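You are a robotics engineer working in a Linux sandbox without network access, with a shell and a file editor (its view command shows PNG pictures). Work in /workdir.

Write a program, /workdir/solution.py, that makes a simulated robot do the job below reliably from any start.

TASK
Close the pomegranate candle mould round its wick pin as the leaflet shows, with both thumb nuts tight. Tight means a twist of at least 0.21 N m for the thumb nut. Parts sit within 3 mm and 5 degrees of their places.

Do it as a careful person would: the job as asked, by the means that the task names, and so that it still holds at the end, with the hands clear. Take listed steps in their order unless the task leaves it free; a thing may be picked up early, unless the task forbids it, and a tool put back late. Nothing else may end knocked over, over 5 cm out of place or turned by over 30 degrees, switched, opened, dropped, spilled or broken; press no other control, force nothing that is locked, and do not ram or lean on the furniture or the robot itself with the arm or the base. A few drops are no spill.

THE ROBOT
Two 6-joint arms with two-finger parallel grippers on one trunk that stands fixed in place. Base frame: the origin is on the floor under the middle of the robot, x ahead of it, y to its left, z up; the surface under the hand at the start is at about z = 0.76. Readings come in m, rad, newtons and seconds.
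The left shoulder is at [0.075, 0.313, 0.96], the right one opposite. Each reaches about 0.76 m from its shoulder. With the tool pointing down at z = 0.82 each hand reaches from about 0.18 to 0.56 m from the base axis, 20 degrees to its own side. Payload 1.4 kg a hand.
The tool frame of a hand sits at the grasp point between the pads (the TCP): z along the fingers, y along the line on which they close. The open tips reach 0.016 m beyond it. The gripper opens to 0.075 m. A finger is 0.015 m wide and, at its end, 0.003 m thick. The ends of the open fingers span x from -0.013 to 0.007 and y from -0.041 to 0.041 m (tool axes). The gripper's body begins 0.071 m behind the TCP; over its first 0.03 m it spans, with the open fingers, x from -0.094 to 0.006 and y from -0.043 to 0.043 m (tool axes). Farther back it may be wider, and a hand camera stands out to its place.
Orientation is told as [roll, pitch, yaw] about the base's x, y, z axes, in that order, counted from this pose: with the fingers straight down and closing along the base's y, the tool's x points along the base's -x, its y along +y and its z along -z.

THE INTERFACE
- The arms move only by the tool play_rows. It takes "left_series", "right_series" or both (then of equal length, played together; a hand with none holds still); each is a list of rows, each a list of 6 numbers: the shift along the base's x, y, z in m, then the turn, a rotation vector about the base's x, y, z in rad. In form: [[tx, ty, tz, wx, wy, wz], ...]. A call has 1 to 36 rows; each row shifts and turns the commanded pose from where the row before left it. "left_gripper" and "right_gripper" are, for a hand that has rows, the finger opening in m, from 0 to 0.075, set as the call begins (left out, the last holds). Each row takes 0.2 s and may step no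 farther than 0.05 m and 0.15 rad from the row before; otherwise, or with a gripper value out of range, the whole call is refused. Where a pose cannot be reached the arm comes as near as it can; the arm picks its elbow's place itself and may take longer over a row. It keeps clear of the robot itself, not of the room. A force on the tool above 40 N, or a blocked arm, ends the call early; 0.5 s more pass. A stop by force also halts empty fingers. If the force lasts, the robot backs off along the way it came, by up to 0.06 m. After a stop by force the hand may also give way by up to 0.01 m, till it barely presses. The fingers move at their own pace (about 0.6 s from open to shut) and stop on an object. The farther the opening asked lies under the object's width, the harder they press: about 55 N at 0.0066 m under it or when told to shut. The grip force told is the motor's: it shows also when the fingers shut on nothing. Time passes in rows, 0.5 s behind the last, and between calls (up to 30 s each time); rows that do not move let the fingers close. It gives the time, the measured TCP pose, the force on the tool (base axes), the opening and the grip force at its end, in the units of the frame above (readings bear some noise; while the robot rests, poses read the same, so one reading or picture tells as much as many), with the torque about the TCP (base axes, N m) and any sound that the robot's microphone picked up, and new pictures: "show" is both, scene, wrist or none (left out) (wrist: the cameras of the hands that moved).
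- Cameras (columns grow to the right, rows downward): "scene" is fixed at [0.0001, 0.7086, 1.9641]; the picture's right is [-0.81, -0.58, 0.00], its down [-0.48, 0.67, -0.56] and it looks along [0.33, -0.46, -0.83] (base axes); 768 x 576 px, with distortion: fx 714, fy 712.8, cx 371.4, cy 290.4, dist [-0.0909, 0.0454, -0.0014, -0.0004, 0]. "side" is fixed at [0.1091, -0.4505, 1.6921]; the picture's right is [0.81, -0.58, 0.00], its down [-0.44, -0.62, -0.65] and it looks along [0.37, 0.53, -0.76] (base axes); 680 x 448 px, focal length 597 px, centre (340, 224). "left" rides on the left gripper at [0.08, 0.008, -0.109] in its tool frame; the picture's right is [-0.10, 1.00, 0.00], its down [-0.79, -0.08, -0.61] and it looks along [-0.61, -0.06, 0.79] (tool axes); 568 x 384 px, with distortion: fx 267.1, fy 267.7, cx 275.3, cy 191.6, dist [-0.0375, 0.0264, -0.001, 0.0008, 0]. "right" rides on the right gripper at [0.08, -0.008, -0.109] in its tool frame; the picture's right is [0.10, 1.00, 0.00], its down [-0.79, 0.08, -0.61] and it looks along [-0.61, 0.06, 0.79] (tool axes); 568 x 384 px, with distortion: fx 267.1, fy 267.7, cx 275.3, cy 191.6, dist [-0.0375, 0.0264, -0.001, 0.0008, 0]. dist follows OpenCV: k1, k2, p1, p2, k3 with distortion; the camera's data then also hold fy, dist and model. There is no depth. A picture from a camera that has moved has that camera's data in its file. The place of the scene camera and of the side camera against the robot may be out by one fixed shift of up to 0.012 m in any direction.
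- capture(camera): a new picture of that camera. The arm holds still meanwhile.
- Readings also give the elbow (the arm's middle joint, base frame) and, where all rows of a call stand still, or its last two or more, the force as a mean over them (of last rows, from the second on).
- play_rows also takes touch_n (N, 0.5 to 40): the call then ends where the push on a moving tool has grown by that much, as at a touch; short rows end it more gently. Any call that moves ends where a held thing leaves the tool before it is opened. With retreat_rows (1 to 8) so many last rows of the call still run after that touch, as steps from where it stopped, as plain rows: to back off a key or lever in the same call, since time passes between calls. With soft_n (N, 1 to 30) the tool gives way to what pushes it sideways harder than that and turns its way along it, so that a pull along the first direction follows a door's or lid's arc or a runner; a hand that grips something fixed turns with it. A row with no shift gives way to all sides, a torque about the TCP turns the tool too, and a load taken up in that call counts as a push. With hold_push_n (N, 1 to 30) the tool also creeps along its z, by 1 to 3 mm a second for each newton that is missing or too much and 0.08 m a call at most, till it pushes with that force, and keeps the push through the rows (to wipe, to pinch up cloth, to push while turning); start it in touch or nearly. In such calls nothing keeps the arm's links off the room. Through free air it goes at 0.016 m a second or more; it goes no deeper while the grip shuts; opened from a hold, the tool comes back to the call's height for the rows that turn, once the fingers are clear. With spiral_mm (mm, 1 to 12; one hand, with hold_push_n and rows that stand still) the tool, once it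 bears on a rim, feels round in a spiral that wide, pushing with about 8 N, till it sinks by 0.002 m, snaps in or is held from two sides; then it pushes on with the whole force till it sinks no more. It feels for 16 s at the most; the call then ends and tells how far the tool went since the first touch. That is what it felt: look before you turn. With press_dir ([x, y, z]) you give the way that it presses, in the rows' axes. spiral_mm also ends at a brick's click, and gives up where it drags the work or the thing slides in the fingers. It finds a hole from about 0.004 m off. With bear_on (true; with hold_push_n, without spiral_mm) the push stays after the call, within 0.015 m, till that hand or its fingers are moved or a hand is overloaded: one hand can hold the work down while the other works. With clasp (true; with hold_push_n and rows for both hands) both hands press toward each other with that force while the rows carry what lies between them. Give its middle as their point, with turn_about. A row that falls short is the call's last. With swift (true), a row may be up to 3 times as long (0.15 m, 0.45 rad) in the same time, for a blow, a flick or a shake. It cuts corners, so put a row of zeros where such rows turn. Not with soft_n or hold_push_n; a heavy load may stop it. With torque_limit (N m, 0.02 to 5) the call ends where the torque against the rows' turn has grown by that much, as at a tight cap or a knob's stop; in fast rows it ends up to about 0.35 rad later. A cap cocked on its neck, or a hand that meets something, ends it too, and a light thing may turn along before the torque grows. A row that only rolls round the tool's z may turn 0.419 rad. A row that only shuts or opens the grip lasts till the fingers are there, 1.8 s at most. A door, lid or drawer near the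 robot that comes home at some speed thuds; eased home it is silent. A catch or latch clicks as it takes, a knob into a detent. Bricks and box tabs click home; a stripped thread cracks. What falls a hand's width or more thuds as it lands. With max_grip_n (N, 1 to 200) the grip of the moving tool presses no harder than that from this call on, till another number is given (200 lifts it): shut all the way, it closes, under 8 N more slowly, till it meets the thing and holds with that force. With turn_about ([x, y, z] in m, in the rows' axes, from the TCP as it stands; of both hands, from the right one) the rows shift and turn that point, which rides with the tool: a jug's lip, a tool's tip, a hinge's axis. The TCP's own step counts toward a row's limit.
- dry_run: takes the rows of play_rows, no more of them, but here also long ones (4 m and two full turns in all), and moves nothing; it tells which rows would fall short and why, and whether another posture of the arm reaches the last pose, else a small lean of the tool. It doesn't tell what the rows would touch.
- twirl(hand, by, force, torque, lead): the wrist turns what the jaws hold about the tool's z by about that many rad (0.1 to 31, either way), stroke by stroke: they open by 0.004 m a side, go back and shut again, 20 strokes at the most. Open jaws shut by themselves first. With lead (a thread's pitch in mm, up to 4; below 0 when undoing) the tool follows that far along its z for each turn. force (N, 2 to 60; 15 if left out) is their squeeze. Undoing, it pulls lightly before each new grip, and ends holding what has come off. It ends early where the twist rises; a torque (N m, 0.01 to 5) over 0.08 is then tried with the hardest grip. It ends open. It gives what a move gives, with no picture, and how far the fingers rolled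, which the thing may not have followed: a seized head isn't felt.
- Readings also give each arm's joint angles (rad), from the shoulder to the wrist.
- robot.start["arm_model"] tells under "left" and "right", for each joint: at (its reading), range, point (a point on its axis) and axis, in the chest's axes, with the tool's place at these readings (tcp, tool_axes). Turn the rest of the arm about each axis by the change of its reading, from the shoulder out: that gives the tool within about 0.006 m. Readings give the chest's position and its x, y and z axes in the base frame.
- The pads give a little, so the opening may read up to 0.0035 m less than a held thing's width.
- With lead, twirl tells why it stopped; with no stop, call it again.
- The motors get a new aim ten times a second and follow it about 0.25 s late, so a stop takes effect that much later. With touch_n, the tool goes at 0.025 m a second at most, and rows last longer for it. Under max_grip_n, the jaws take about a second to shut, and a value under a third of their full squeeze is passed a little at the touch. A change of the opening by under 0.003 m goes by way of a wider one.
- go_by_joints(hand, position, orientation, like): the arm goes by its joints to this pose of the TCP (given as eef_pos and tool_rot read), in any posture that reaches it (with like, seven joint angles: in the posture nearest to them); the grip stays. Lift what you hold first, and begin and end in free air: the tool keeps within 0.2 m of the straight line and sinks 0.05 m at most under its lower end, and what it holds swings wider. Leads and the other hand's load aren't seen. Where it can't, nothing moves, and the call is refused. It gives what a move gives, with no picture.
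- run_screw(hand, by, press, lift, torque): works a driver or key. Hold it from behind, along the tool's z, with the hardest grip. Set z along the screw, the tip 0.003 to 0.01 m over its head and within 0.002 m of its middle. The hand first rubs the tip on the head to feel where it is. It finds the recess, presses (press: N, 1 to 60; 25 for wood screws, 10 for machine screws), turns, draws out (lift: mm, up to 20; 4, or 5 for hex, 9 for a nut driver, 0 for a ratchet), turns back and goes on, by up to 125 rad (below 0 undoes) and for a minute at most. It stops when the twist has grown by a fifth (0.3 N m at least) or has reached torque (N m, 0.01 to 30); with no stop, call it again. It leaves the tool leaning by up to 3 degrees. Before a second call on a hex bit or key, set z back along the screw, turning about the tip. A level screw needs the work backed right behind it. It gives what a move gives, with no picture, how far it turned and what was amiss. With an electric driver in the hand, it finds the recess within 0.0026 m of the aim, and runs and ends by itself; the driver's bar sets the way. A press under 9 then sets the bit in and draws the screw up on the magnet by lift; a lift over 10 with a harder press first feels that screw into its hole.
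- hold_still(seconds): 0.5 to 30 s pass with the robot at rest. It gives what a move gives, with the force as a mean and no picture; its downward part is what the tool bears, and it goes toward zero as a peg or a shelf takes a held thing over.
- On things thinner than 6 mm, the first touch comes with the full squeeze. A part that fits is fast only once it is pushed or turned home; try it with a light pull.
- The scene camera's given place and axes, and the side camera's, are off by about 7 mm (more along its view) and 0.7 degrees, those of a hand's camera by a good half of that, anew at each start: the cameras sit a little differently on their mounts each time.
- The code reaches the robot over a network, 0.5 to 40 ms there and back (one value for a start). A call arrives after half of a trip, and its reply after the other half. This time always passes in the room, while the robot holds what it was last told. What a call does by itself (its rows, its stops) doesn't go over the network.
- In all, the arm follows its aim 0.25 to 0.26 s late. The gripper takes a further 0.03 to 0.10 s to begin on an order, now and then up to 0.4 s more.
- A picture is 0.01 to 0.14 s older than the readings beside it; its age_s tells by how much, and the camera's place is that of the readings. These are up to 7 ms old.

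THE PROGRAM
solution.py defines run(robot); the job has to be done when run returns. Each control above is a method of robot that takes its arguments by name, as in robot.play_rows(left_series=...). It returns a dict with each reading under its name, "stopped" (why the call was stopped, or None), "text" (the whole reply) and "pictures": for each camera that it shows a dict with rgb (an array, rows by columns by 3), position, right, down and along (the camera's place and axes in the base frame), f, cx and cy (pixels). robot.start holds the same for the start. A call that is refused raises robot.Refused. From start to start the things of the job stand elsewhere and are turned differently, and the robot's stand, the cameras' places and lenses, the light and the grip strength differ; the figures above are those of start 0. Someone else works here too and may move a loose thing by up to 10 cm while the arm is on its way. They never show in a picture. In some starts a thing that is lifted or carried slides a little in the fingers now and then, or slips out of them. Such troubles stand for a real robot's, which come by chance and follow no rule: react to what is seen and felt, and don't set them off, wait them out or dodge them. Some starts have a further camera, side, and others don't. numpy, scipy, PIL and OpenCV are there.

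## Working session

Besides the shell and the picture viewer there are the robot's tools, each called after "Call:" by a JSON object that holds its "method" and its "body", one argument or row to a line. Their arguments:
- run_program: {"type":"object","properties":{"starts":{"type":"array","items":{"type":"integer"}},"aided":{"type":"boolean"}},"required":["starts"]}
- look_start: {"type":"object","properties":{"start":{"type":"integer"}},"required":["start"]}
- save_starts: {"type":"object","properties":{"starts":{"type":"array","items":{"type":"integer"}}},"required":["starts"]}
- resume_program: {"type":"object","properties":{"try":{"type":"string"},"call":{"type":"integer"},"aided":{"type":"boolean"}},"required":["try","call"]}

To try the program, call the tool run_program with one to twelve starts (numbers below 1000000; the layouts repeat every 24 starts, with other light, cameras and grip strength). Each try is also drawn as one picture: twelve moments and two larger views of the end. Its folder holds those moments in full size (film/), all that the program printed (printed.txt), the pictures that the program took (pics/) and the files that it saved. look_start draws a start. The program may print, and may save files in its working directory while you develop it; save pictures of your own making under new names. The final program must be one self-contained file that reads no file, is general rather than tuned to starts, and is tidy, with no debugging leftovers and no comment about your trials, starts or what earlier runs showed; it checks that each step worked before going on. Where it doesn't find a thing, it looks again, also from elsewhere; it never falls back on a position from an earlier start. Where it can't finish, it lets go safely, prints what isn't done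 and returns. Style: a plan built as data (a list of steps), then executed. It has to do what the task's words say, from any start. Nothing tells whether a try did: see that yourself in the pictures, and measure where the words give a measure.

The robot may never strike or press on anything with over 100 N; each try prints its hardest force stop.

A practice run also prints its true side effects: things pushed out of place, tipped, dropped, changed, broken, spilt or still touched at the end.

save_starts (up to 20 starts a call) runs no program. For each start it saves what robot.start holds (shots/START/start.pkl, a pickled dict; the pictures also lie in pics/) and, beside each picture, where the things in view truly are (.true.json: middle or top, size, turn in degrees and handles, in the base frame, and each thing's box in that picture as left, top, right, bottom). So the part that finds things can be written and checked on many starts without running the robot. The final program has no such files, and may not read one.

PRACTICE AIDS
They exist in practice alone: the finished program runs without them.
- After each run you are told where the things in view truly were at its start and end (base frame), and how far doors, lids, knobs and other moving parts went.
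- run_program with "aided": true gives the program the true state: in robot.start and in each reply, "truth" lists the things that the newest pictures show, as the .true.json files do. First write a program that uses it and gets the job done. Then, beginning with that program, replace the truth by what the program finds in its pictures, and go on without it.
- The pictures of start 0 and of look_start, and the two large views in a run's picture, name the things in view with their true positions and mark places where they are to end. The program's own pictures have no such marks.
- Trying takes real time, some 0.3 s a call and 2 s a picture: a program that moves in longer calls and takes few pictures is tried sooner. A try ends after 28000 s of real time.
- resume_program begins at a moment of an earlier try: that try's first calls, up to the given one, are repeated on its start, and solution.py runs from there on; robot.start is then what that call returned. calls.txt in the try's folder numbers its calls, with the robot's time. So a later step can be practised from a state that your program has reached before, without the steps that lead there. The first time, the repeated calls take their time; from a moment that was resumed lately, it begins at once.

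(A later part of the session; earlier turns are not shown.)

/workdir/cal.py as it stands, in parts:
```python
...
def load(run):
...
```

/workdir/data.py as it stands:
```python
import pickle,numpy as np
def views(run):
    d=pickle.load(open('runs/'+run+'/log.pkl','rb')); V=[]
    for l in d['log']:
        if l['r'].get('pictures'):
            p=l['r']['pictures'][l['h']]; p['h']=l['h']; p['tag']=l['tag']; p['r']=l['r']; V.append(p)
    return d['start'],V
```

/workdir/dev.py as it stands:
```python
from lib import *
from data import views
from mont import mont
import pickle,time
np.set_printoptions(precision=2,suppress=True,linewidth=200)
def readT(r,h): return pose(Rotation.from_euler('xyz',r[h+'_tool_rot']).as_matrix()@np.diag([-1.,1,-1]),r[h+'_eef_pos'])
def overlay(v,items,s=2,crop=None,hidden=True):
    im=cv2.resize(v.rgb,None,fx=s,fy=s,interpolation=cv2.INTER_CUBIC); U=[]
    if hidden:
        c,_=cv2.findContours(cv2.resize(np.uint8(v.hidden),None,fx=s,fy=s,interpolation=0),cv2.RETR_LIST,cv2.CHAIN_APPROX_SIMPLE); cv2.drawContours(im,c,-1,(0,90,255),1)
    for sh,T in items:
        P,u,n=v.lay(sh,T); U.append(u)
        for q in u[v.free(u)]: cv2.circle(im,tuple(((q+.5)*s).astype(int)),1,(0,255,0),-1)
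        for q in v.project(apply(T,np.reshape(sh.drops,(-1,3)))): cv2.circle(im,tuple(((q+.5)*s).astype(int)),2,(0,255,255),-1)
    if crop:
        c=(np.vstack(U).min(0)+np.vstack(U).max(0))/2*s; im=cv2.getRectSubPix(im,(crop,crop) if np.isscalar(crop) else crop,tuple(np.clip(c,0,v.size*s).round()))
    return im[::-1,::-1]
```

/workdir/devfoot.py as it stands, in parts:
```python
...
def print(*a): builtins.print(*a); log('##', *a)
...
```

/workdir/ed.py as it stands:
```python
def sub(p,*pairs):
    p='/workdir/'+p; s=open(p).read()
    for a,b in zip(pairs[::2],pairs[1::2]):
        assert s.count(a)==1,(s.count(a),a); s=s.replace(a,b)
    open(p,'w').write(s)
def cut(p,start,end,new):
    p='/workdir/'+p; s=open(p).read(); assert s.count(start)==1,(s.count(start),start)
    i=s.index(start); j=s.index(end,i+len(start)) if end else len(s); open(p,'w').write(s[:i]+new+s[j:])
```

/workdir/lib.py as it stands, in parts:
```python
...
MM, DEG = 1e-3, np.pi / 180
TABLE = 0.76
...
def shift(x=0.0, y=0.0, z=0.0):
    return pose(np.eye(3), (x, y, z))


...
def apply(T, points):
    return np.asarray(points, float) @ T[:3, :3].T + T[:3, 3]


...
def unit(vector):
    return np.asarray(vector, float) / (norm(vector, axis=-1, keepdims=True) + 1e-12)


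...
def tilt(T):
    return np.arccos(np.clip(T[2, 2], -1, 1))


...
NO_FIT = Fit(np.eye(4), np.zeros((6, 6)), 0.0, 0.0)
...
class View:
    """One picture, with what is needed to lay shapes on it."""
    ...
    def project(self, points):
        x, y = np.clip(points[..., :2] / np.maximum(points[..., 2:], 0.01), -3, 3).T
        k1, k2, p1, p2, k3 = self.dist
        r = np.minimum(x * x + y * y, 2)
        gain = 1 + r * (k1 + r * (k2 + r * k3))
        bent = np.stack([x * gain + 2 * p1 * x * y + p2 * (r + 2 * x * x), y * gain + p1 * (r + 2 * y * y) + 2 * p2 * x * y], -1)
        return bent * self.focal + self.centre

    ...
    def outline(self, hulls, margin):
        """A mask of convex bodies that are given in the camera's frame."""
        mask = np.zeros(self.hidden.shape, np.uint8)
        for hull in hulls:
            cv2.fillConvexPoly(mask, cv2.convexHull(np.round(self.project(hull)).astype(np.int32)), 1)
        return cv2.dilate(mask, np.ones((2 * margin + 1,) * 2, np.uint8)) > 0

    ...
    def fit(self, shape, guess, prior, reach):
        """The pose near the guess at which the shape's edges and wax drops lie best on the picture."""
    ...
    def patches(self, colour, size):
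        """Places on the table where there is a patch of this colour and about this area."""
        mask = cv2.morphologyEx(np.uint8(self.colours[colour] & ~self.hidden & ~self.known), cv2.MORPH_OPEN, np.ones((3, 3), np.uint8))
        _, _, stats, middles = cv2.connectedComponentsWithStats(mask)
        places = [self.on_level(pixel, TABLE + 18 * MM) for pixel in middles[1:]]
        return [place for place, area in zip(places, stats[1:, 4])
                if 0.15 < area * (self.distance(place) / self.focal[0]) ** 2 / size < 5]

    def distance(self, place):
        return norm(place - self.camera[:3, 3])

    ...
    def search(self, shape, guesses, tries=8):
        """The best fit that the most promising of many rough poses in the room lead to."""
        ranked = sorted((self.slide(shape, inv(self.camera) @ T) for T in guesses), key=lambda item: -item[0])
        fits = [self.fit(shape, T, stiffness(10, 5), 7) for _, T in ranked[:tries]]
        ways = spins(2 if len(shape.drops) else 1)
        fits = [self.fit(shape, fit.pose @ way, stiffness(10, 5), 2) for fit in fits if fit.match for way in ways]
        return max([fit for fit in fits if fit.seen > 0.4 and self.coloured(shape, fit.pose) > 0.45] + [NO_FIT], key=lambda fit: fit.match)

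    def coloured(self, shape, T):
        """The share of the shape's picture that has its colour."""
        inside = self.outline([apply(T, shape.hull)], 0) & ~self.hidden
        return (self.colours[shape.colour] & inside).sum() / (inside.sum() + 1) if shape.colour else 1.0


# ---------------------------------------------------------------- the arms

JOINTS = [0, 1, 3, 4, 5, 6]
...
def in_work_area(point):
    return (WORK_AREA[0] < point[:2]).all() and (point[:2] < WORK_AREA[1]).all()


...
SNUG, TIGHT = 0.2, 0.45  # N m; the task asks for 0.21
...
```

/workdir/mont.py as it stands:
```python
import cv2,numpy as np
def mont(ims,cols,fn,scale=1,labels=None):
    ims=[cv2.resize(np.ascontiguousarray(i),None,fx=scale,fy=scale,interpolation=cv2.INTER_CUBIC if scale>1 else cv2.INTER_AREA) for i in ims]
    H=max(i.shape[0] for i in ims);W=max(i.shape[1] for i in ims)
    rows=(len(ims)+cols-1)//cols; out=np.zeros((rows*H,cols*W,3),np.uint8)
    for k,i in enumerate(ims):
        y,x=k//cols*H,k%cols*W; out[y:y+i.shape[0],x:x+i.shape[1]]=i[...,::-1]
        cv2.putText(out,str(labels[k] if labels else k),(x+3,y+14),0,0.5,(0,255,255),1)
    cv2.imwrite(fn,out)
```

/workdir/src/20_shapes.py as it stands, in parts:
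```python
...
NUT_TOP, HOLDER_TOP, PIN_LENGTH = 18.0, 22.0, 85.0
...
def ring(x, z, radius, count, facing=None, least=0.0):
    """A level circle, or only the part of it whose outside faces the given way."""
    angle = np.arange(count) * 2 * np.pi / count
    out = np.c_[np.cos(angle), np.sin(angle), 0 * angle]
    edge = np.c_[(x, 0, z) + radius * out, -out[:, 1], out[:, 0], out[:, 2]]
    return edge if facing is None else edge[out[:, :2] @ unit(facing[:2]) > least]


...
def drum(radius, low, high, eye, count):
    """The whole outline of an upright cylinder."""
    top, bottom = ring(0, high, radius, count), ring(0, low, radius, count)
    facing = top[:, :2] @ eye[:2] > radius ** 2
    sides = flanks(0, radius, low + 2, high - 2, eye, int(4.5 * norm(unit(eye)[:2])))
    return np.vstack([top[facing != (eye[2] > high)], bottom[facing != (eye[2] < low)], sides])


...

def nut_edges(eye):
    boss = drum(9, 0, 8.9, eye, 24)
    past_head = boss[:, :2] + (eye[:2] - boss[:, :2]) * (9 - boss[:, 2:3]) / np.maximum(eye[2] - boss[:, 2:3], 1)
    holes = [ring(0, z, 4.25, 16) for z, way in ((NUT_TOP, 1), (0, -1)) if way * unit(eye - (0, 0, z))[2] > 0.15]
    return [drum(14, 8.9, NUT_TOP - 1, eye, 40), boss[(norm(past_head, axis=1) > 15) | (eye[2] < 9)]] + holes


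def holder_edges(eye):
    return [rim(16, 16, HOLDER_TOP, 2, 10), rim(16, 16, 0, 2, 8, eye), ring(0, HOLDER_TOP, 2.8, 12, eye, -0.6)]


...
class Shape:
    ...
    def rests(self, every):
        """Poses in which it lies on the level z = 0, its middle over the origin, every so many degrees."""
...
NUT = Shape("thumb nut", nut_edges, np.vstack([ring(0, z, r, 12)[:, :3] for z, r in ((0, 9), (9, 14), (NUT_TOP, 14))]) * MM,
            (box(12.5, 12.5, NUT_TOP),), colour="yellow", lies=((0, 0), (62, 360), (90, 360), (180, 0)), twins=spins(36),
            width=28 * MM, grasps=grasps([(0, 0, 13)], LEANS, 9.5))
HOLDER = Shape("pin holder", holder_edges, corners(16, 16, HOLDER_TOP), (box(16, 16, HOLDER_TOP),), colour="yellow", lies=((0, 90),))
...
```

Call:
{"method": "resume_program", "body": {
  "try": "018_start0",
  "call": 97,
  "aided": true
}}

```text
start 0: the program ran to its end; ended at 257 s after 12 calls; force stops 0; side effects: none; picture: runs/021_start0/film.png
truly, at the start (base frame, m): mould clamp plate middle [0.455, 0.072, 0.803], turned -72.0 degrees; lower mould half middle [0.559, 0.291, 0.786], turned 146.0 degrees; wick pin middle [0.55, 0.372, 0.816], turned -90.0 degrees; upper mould half middle [0.475, -0.09, 0.784], turned 172.0 degrees; thumb nut middle [0.561, -0.244, 0.778], turned -61.0 degrees; thumb nut middle [0.635, -0.217, 0.778], turned -33.0 degrees; sponge middle [0.225, -0.53, 0.776]; candle snuffer middle [0.258, -0.67, 0.775], turned 174.0 degrees; trivet middle [0.45, -0.61, 0.769], turned -85.0 degrees; craft stick middle [0.47, 0.585, 0.761], turned -92.0 degrees; craft stick middle [0.482, 0.574, 0.761], turned -91.0 degrees; craft stick middle [0.497, 0.591, 0.761], turned -90.0 degrees; lower mould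 board middle [0.489, 0.371, 0.775], turned -89.0 degrees; craft stick middle [0.512, 0.569, 0.761], turned -88.0 degrees; steel wax pitcher middle [0.613, -0.426, 0.808], turned 60.0 degrees; craft stick middle [0.537, 0.597, 0.761], turned -81.0 degrees
truly, at the end (base frame, m): mould clamp plate middle [0.455, 0.072, 0.803], turned -72.0 degrees; lower mould half middle [0.454, 0.073, 0.791], turned 108.0 degrees; wick pin middle [0.453, 0.074, 0.818], turned -142.0 degrees; upper mould half middle [0.475, -0.09, 0.784], turned 172.0 degrees; thumb nut middle [0.561, -0.244, 0.778], turned -61.0 degrees; thumb nut middle [0.635, -0.217, 0.778], turned -33.0 degrees; upper mould board middle [0.526, -0.148, 0.764], turned -91.0 degrees; sponge middle [0.225, -0.53, 0.776]; lower mould board middle [0.489, 0.371, 0.775], turned -90.0 degrees; trivet middle [0.45, -0.61, 0.769], turned -85.0 degrees; candle snuffer middle [0.258, -0.67, 0.775], turned 174.0 degrees; mould leaflet middle [0.772, 0.242, 0.893], turned -91.0 degrees; steel wax pitcher middle [0.613, -0.426, 0.808], turned 60.0 degrees; steel wax pitcher middle [0.599, -0.637, 0.808], turned 30.0 degrees
relax [461.5  70.9 830.4] [-2.6  1.8  0.4] w1.7 [([0.455, 0.073, 0.819], 0)] 
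light [461.9  71.  829.7] [-2.9  1.2  0.6] w2.6 [([0.455, 0.072, 0.819], 0)] 
open [461.   71.6 828.6] [ 1.8 -1.   1.1] w7.2 [([0.454, 0.074, 0.818], 3)] 
wait [460.9  71.7 828.6] [ 1.2 -1.5 -0.2] w7.2 [([0.454, 0.074, 0.818], 3)] 
wait [460.8  71.7 828.6] [ 1.6 -1.   0.2] w7.2 [([0.454, 0.074, 0.818], 3)] 
wait [460.9  71.7 828.7] [-0.1 -0.6 -0.6] w7.2 [([0.454, 0.074, 0.818], 3)] 
w [460.9  71.7 828.7] [-0.5 -0.3 -0.3] w12.4 [([0.454, 0.074, 0.818], 3)] 
w [461.1  72.  828.7] [ 0.  -0.6  0. ] w0.7 [([0.453, 0.074, 0.818], 3)] 
w [460.6  71.7 828.5] [ 0.   0.7 -0.1] w11.6 [([0.453, 0.074, 0.818], 3)]
```

```bash
cd /workdir
tail -22 runs/017_start3/log.txt | cut -c1-150; python3 - <<'EOF'
from off import *
from mont import mont
ims=[]
def crop(run,n,name,dz,size=110):
    d=pickle.load(open(f'runs/{run}/v{n:03d}.pkl','rb')); v=View(d['p'])
    for t in d['truth']:
        if t['name']==name and 'box' in t or t['name']==name:
            u=v.project(apply(inv(v.camera),np.array(t['centre'])+(0,0,dz)))
            if (u>0).all() and (u<v.size).all():
                ims.append(cv2.resize(cv2.getRectSubPix(v.rgb,(size,size),tuple(u)),(400,400),interpolation=cv2.INTER_CUBIC)[::-1,::-1])
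for n in (131,133,210,318): crop('018_start0',n,'wick pin',.035,140)
crop('018_start0',83,'wick pin',-.04); crop('018_start0',73,'wick pin',.03)
for n in (147,149): crop('017_start3',n,'thumb nut',0)
mont(ims,4,'v/a.png',1,None)
EOF
```

```text
[136]   line z795.9 T lag[-0.5  1.4 -1.6  0.1 -0.   0.3] F[ 2.8  1.1 -0.8] Tz-0.02 w44.7
[137]   line z792.1 T lag[ 0.3 -0.2  1.6  0.2 -0.1  0.1] F[-1.7 -0.5  2. ] Tz-0.02 w44.7
[139]   line z814.7  lag[ 0.6 -0.2 -0.8  0.  -0.1  0. ] F[ 1.8  1.4 -0.8] Tz0.00 w26.8
[140]   line z848.1  lag[ 0.5 -1.5 -2.4  0.   0.1 -0. ] F[-0.5  0.4 -2. ] Tz-0.01 w26.8
[141]  look r [ 503.3 -240.7  848.2]
[141]     held m0.81 [-0.2  0.   0.4 -0.1 -0.9  0. ] w26.8 err[ -2.6 -10.    0.3] tilt 0.8/0
[142]    STOP stopped in row 16 (right hand): the held thing left the tool; the commanded pose is now the measured one
[142]    TEXT heard: thud
[143] ## To start the first thumb nut: the thumb nut slipped out of the fingers.
[145]  look r [407.9 -57.3 921.2]
[145]     rec yellow [ 511.6 -105.7] thumb nut m0.56 tilt175
[147]  look r [ 399.5 -127.2  921.4]
[147]     rec yellow [ 511.2 -105.4] thumb nut m0.60 tilt12
[149]  look r [ 512.4 -106.2  892.3]
[149]     rec yellow [ 512.5 -107.4] thumb nut m0.62 tilt177
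[149]     thumb nut m0.62 s1.00 [ 0.  0.  0. -0.  0.  0.] sur0.0 err[-2.1 -9.1  0.1] tilt 176.6/180
[149] ## To start the first thumb nut: no grasp brings the thumb nut to its place.
[149] ## To start the first thumb nut: no grasp brings the thumb nut to its place.
[149] ## To start the first thumb nut: no grasp brings the thumb nut to its place.
[149] ## To start the first thumb nut: no grasp brings the thumb nut to its place.
[150] ## Not done: start the first thumb nut; start the second thumb nut; tighten the first thumb nut; tighten the second thumb nut.
[150] ## calls 150 pics 52 real 427s (moves 309, pics 89)
```

View /workdir/v/a.png

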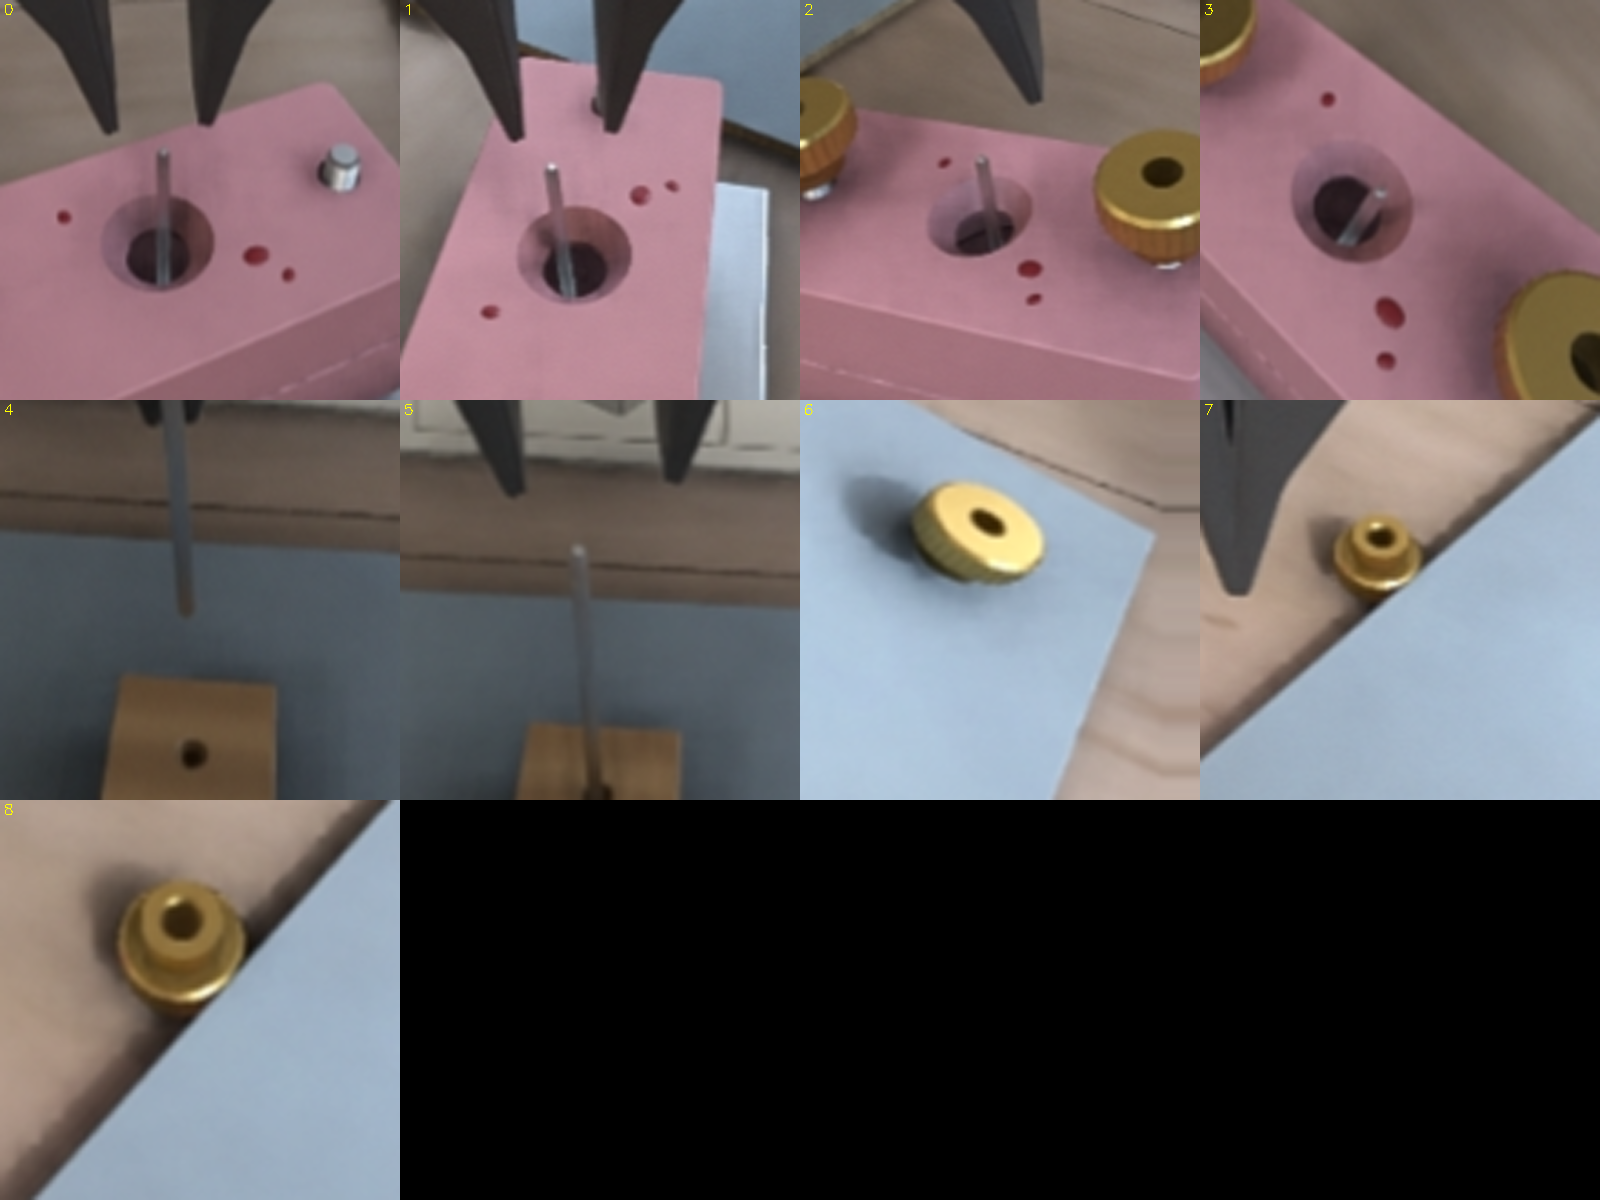

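```bash
cd /workdir; python3 - <<'EOF'
from off import *
from mont import mont
from dev import overlay
ims=[]
for n in (145,147,149):
    d=pickle.load(open(f'runs/017_start3/v{n:03d}.pkl','rb')); v=View(d['p']); v.camera=d['cam']; v.hidden=d['hidden']
    R=shift(.512,-.106,TABLE+.005)@NUT.rests(17)
    for G in (R[:1],R[-1:],R[1:-1]):
        f=v.search(NUT,G); print(n,'%.2f'%f.match,tilt(v.camera@f.pose)/DEG,(v.camera@f.pose)[:3,3]*1e3)
        if f.match: ims.append(overlay(v,[(NUT,f.pose)],7,400,False))
mont(ims,3,'v/a.png',1,None)
EOF
```

```text
145 0.53 1.4352237689917955 [ 515.98 -105.97  765.25]
145 0.56 175.26776621996873 [ 514.19 -106.09  784.66]
145 0.44 67.53869601484126 [ 515.42 -100.31  779.81]
147 0.60 11.608942796090908 [ 513.74 -105.49  762.13]
147 0.55 170.28016415053256 [ 515.18 -104.89  782.51]
147 0.48 70.51414510184503 [525.13 -96.39 766.21]
149 0.56 1.8411561372432528 [ 518.35 -104.76  758.87]
149 0.62 176.56399790654675 [ 517.45 -105.46  778.11]
149 0.42 63.46414270992996 [526.25 -97.07 765.74]
```

View /workdir/v/a.png

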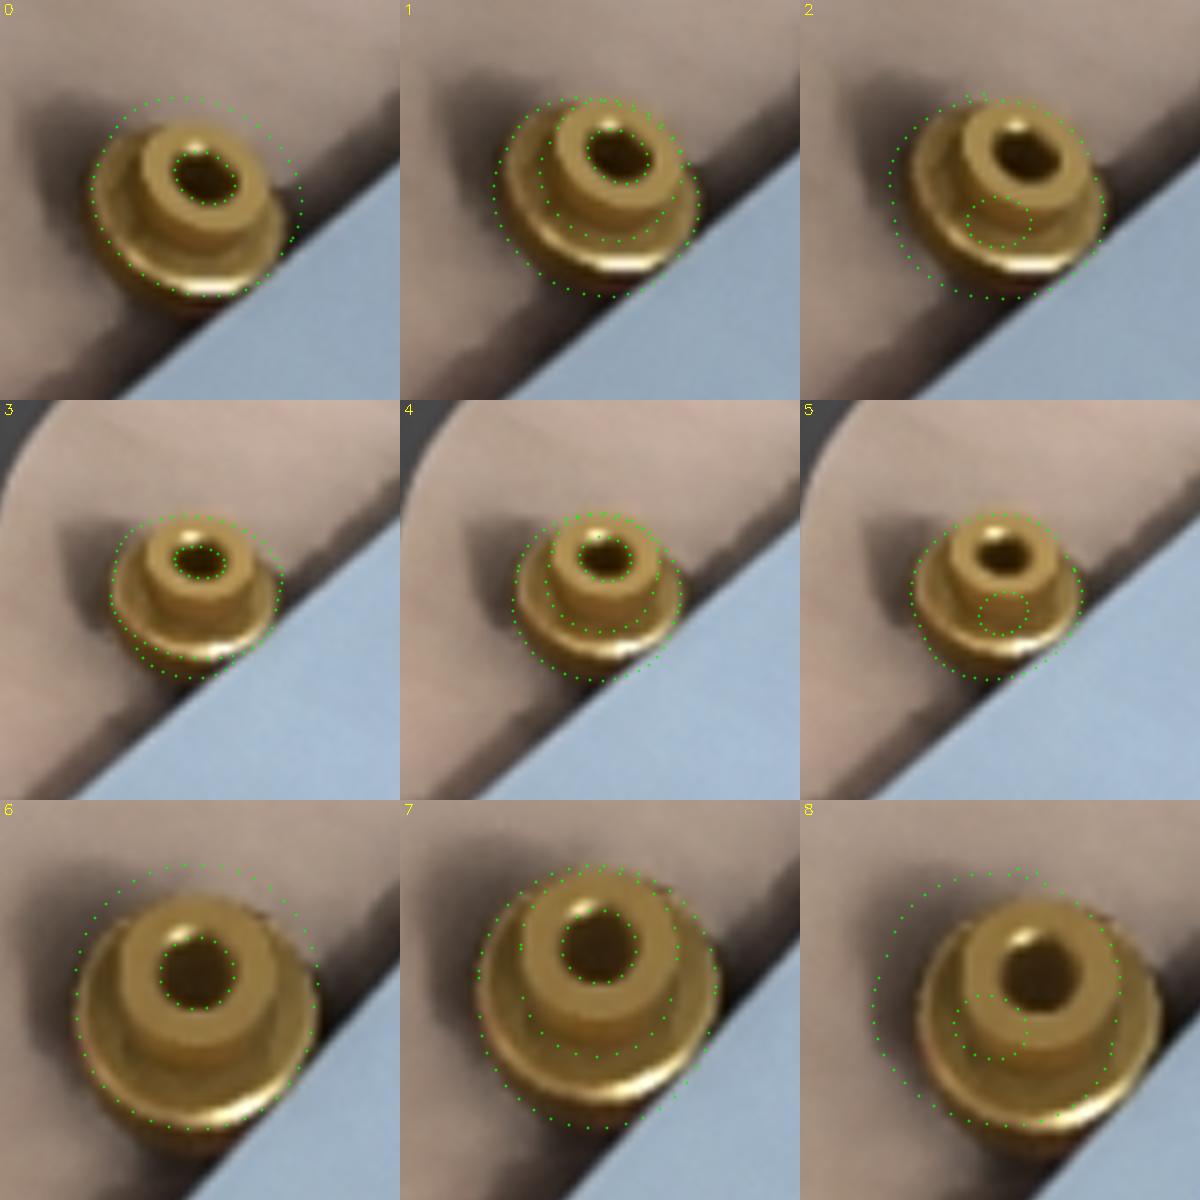

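```bash
cd /workdir; python3 - <<'EOF'
from ed import *
cut('src/20_shapes.py','def nut_edges(eye):','def holder_edges','''def in_sight(edge, radius, low, high, eye):
    """The points of the edge that an upright cylinder doesn't hide."""
    probes = edge[:, :3] + np.arange(2, 30, 2)[:, None, None] * unit(eye - edge[:, :3])
    return edge[~((norm(probes[..., :2], axis=2) < radius) & (probes[..., 2] > low) & (probes[..., 2] < high)).any(0)]


def nut_edges(eye):
    head, boss = [drum(14, 8.9, NUT_TOP - 1, eye, 40)], [drum(9, 0, 8.9, eye, 24)]
    if unit(eye - (0, 0, NUT_TOP))[2] > 0.15:
        head.append(ring(0, NUT_TOP, 4.25, 16))
    if unit(eye)[2] < -0.15:
        head.append(ring(0, 8.9, 13.3, 40, eye, 0.2))
        boss += [ring(0, 0, 8.7, 24, eye, 0.2), ring(0, 0, 4.25, 16)]
    return [in_sight(np.vstack(head), 9.5, 0, 8.9, eye), in_sight(np.vstack(boss), 15, 8.9, NUT_TOP, eye)]


''')
sub('src/30_vision.py','''        return max([fit for fit in fits if fit.seen > 0.4 and self.coloured(shape, fit.pose) > 0.45] + [NO_FIT], key=lambda fit: fit.match)
''','''        return max([fit for fit in fits if fit.seen > 0.4 and self.coloured(shape, fit.pose) > 0.3] + [NO_FIT], key=lambda fit: fit.match)
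''')
cut('src/30_vision.py','    def coloured(self',None,'''    def coloured(self, shape, T):
        """How much more of the shape's picture has its colour than of the band round it."""
        if not shape.colour:
            return 1.0
        inside, near, far = (self.outline([apply(T, shape.hull)], margin) & ~self.hidden for margin in (0, 2, 7))
        band, colour = far & ~near & ~self.known, self.colours[shape.colour]
        return (colour & inside).sum() / (inside.sum() + 1) - (colour & band).sum() / (band.sum() + 1)
''')
EOF
sh build.sh; cat > t3.py <<'EOF'
from off import *
import lib
from mont import mont
from dev import overlay
ims=[];tags=[]
R=NUT.rests(17); TI=np.array([tilt(T)/DEG for T in R])
for f in sorted(glob.glob('runs/01[678]*/v*.pkl')):
    d=pickle.load(open(f,'rb')); 
    if 'truth' not in d or not d['truth']: continue
    v=View(d['p']); rep=v.camera; v.camera=d['cam']; v.hidden=d['hidden']
    for pl in v.patches('yellow',.028**2):
        if v.distance(pl)>.42 or not in_work_area(pl) or np.random.rand()>float(sys.argv[1]) and '017_start3/v14' not in f: continue
        near=min(d['truth'],key=lambda t:norm(np.array(t['centre'][:2])-pl[:2]) if 'board' not in t['name'] else 9)
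        if near['centre'][2]>.8 and near['name']!='wick pin': continue
        G=shift(*pl[:2],TABLE+.005)@R
        fs=[v.search(NUT,G[m]) for m in (TI<10,(TI>10)&(TI<170),TI>170)]+[v.search(HOLDER,shift(*pl[:2],TABLE+.005)@HOLDER.rests(15))]
        print(f[5:-4],'%.2f'%v.distance(pl),near['name'][:9],near.get('tilt'),'%.0f'%(1e3*norm(np.array(near['centre'][:2])-pl[:2])),' '.join('%.2f/%.2f'%(x.match,v.coloured(s,x.pose) if x.match else 0) for x,s in zip(fs,(NUT,NUT,NUT,HOLDER))),flush=True)
EOF
timeout 500 python3 t3.py 0.3 | sort -k3,4 | cut -c1-110
```

```text
017_start3/v032 0.36 craft sti 0 29 0.00/0.00 0.00/0.00 0.00/0.00 0.00/0.00
017_start3/v034 0.26 craft sti 0 46 0.00/0.00 0.46/0.34 0.00/0.00 0.00/0.00
017_start3/v048 0.34 craft sti 0 54 0.00/0.00 0.00/0.00 0.00/0.00 0.00/0.00
017_start3/v077 0.33 craft sti 0 35 0.00/0.00 0.60/0.55 0.00/0.00 0.37/0.51
017_start3/v079 0.31 craft sti 0 46 0.00/0.00 0.68/0.77 0.18/0.31 0.12/0.43
018_start0/v034 0.27 craft sti 0 7 0.00/0.00 0.60/0.33 0.00/0.00 0.00/0.00
018_start0/v034 0.29 craft sti 0 8 0.00/0.00 0.49/0.39 0.00/0.00 0.00/0.00
018_start0/v073 0.27 craft sti 0 15 0.00/0.00 0.54/0.52 0.00/0.00 0.00/0.00
018_start0/v073 0.27 craft sti 0 8 0.00/0.00 0.00/0.00 0.00/0.00 0.00/0.00
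018_start0/v073 0.29 craft sti 0 5 0.00/0.00 0.50/0.41 0.00/0.00 0.18/0.34
018_start0/v075 0.24 craft sti 0 24 0.00/0.00 0.43/0.34 0.00/0.00 0.12/0.30
018_start0/v075 0.27 craft sti 0 7 0.00/0.00 0.00/0.00 0.00/0.00 0.00/0.00
018_start0/v083 0.27 craft sti 0 7 0.00/0.00 0.63/0.37 0.00/0.00 0.00/0.00
018_start0/v083 0.30 craft sti 0 4 0.00/0.00 0.23/0.33 0.00/0.00 0.00/0.00
018_start4/v030 0.34 craft sti 0 18 0.00/0.00 0.00/0.00 0.00/0.00 0.00/0.00
017_start3/v023 0.23 lower mou 0 84 0.00/0.00 0.00/0.00 0.00/0.00 0.00/0.00
018_start0/v009 0.31 lower mou 0 175 0.00/0.00 0.00/0.00 0.00/0.00 0.00/0.00
018_start0/v131 0.29 lower mou 0 228 0.00/0.00 0.00/0.00 0.00/0.00 0.00/0.00
018_start0/v210 0.27 lower mou 0 79 0.00/0.00 0.38/0.53 0.00/0.00 0.35/0.40
017_start3/v023 0.40 thumb nut 0 9 0.28/0.38 0.37/0.42 0.00/0.00 0.00/0.00
017_start3/v129 0.28 thumb nut 0 118 0.00/0.00 0.00/0.00 0.00/0.00 0.00/0.00
017_start3/v129 0.32 thumb nut 0 116 0.00/0.00 0.00/0.00 0.00/0.00 0.00/0.00
017_start3/v133 0.17 thumb nut 0 6 0.79/0.95 0.58/0.93 0.42/0.91 0.35/0.57
017_start3/v133 0.18 thumb nut 0 7 0.81/0.96 0.53/0.95 0.36/0.93 0.28/0.32
017_start3/v133 0.31 thumb nut 0 160 0.00/0.00 0.00/0.00 0.00/0.00 0.00/0.00
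017_start3/v141 0.20 thumb nut 0 10 0.78/0.94 0.56/0.95 0.41/0.91 0.29/0.52
017_start3/v145 0.30 thumb nut 180 13 0.54/0.78 0.47/0.90 0.63/0.90 0.32/0.44
017_start3/v147 0.32 thumb nut 180 13 0.59/0.88 0.49/0.90 0.57/0.87 0.36/0.46
017_start3/v147 0.37 thumb nut 0 12 0.76/0.86 0.58/0.87 0.40/0.84 0.40/0.47
017_start3/v149 0.23 thumb nut 180 14 0.56/0.83 0.40/0.72 0.63/0.95 0.35/0.47
017_start3/v149 0.29 thumb nut 0 3 0.00/0.00 0.21/0.39 0.00/0.00 0.00/0.00
017_start4/v007 0.35 thumb nut 0 5 0.68/0.68 0.46/0.70 0.40/0.59 0.51/0.50
017_start4/v025 0.30 thumb nut 0 17 0.78/0.78 0.44/0.82 0.25/0.54 0.33/0.42
017_start4/v043 0.23 thumb nut 0 23 0.76/0.98 0.58/0.98 0.44/0.98 0.32/0.52
018_start0/v002 0.41 thumb nut 0 61 0.66/0.71 0.39/0.59 0.38/0.53 0.00/0.00
018_start0/v106 0.34 thumb nut 0 33 0.53/0.81 0.36/0.78 0.39/0.36 0.38/0.41
018_start0/v110 0.29 thumb nut 0 31 0.59/0.76 0.34/0.60 0.39/0.56 0.68/0.31
018_start0/v116 0.35 thumb nut 0 29 0.44/0.75 0.46/0.61 0.36/0.74 0.37/0.34
018_start0/v136 0.18 thumb nut 0 38 0.75/0.97 0.51/0.96 0.33/0.54 0.21/0.44
018_start0/v140 0.12 thumb nut 0 34 0.77/0.96 0.54/0.98 0.29/0.92 0.37/0.81
018_start0/v140 0.15 thumb nut 0 40 0.75/0.95 0.49/0.95 0.36/0.54 0.26/0.46
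018_start0/v182 0.19 thumb nut 0 32 0.72/1.00 0.53/0.99 0.44/1.00 0.34/0.59
018_start0/v184 0.16 thumb nut 0 35 0.76/0.98 0.53/0.98 0.36/0.68 0.33/0.54
018_start4/v018 0.27 thumb nut 0 25 0.00/0.00 0.00/0.00 0.00/0.00 0.00/0.00
018_start4/v025 0.30 thumb nut 0 14 0.77/0.77 0.46/0.81 0.33/0.76 0.32/0.43
018_start4/v037 0.31 thumb nut 0 13 0.77/0.91 0.57/0.90 0.45/0.91 0.38/0.53
017_start3/v011 0.29 upper mou 0 85 0.00/0.00 0.00/0.00 0.00/0.00 0.00/0.00
017_start3/v011 0.40 wick pin 1 9 0.34/0.51 0.27/0.53 0.32/0.56 0.72/0.85
017_start3/v030 0.31 wick pin 1 5 0.00/0.00 0.34/0.66 0.00/0.00 0.79/0.83
017_start3/v034 0.22 wick pin 1 10 0.27/0.55 0.46/0.43 0.00/0.00 0.80/0.85
017_start3/v079 0.19 wick pin 1 7 0.27/0.39 0.45/0.40 0.21/0.33 0.83/0.91
017_start3/v103 0.40 wick pin 3 122 0.00/0.00 0.00/0.00 0.00/0.00 0.00/0.00
017_start3/v105 0.39 wick pin 3 159 0.00/0.00 0.00/0.00 0.00/0.00 0.00/0.00
017_start3/v113 0.40 wick pin 3 131 0.00/0.00 0.00/0.00 0.00/0.00 0.00/0.00
017_start3/v129 0.26 wick pin 4 149 0.00/0.00 0.00/0.00 0.00/0.00 0.00/0.00
017_start4/v002 0.28 wick pin 1 114 0.00/0.00 0.00/0.00 0.00/0.00 0.00/0.00
018_start0/v030 0.31 wick pin 1 47 0.36/0.41 0.37/0.54 0.27/0.68 0.71/0.75
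018_start0/v075 0.20 wick pin 1 45 0.24/0.45 0.39/0.43 0.15/0.36 0.79/0.88
018_start0/v151 0.31 wick pin 5 141 0.00/0.00 0.42/0.33 0.00/0.00 0.40/0.54
018_start4/v025 0.33 wick pin 1 195 0.00/0.00 0.00/0.00 0.00/0.00 0.00/0.00
018_start4/v060 0.15 wick pin 1 23 0.20/0.37 0.34/0.30 0.00/0.00 0.00/0.00
018_start4/v070 0.15 wick pin 1 19 0.00/0.00 0.38/0.36 0.00/0.00 0.74/0.41
```

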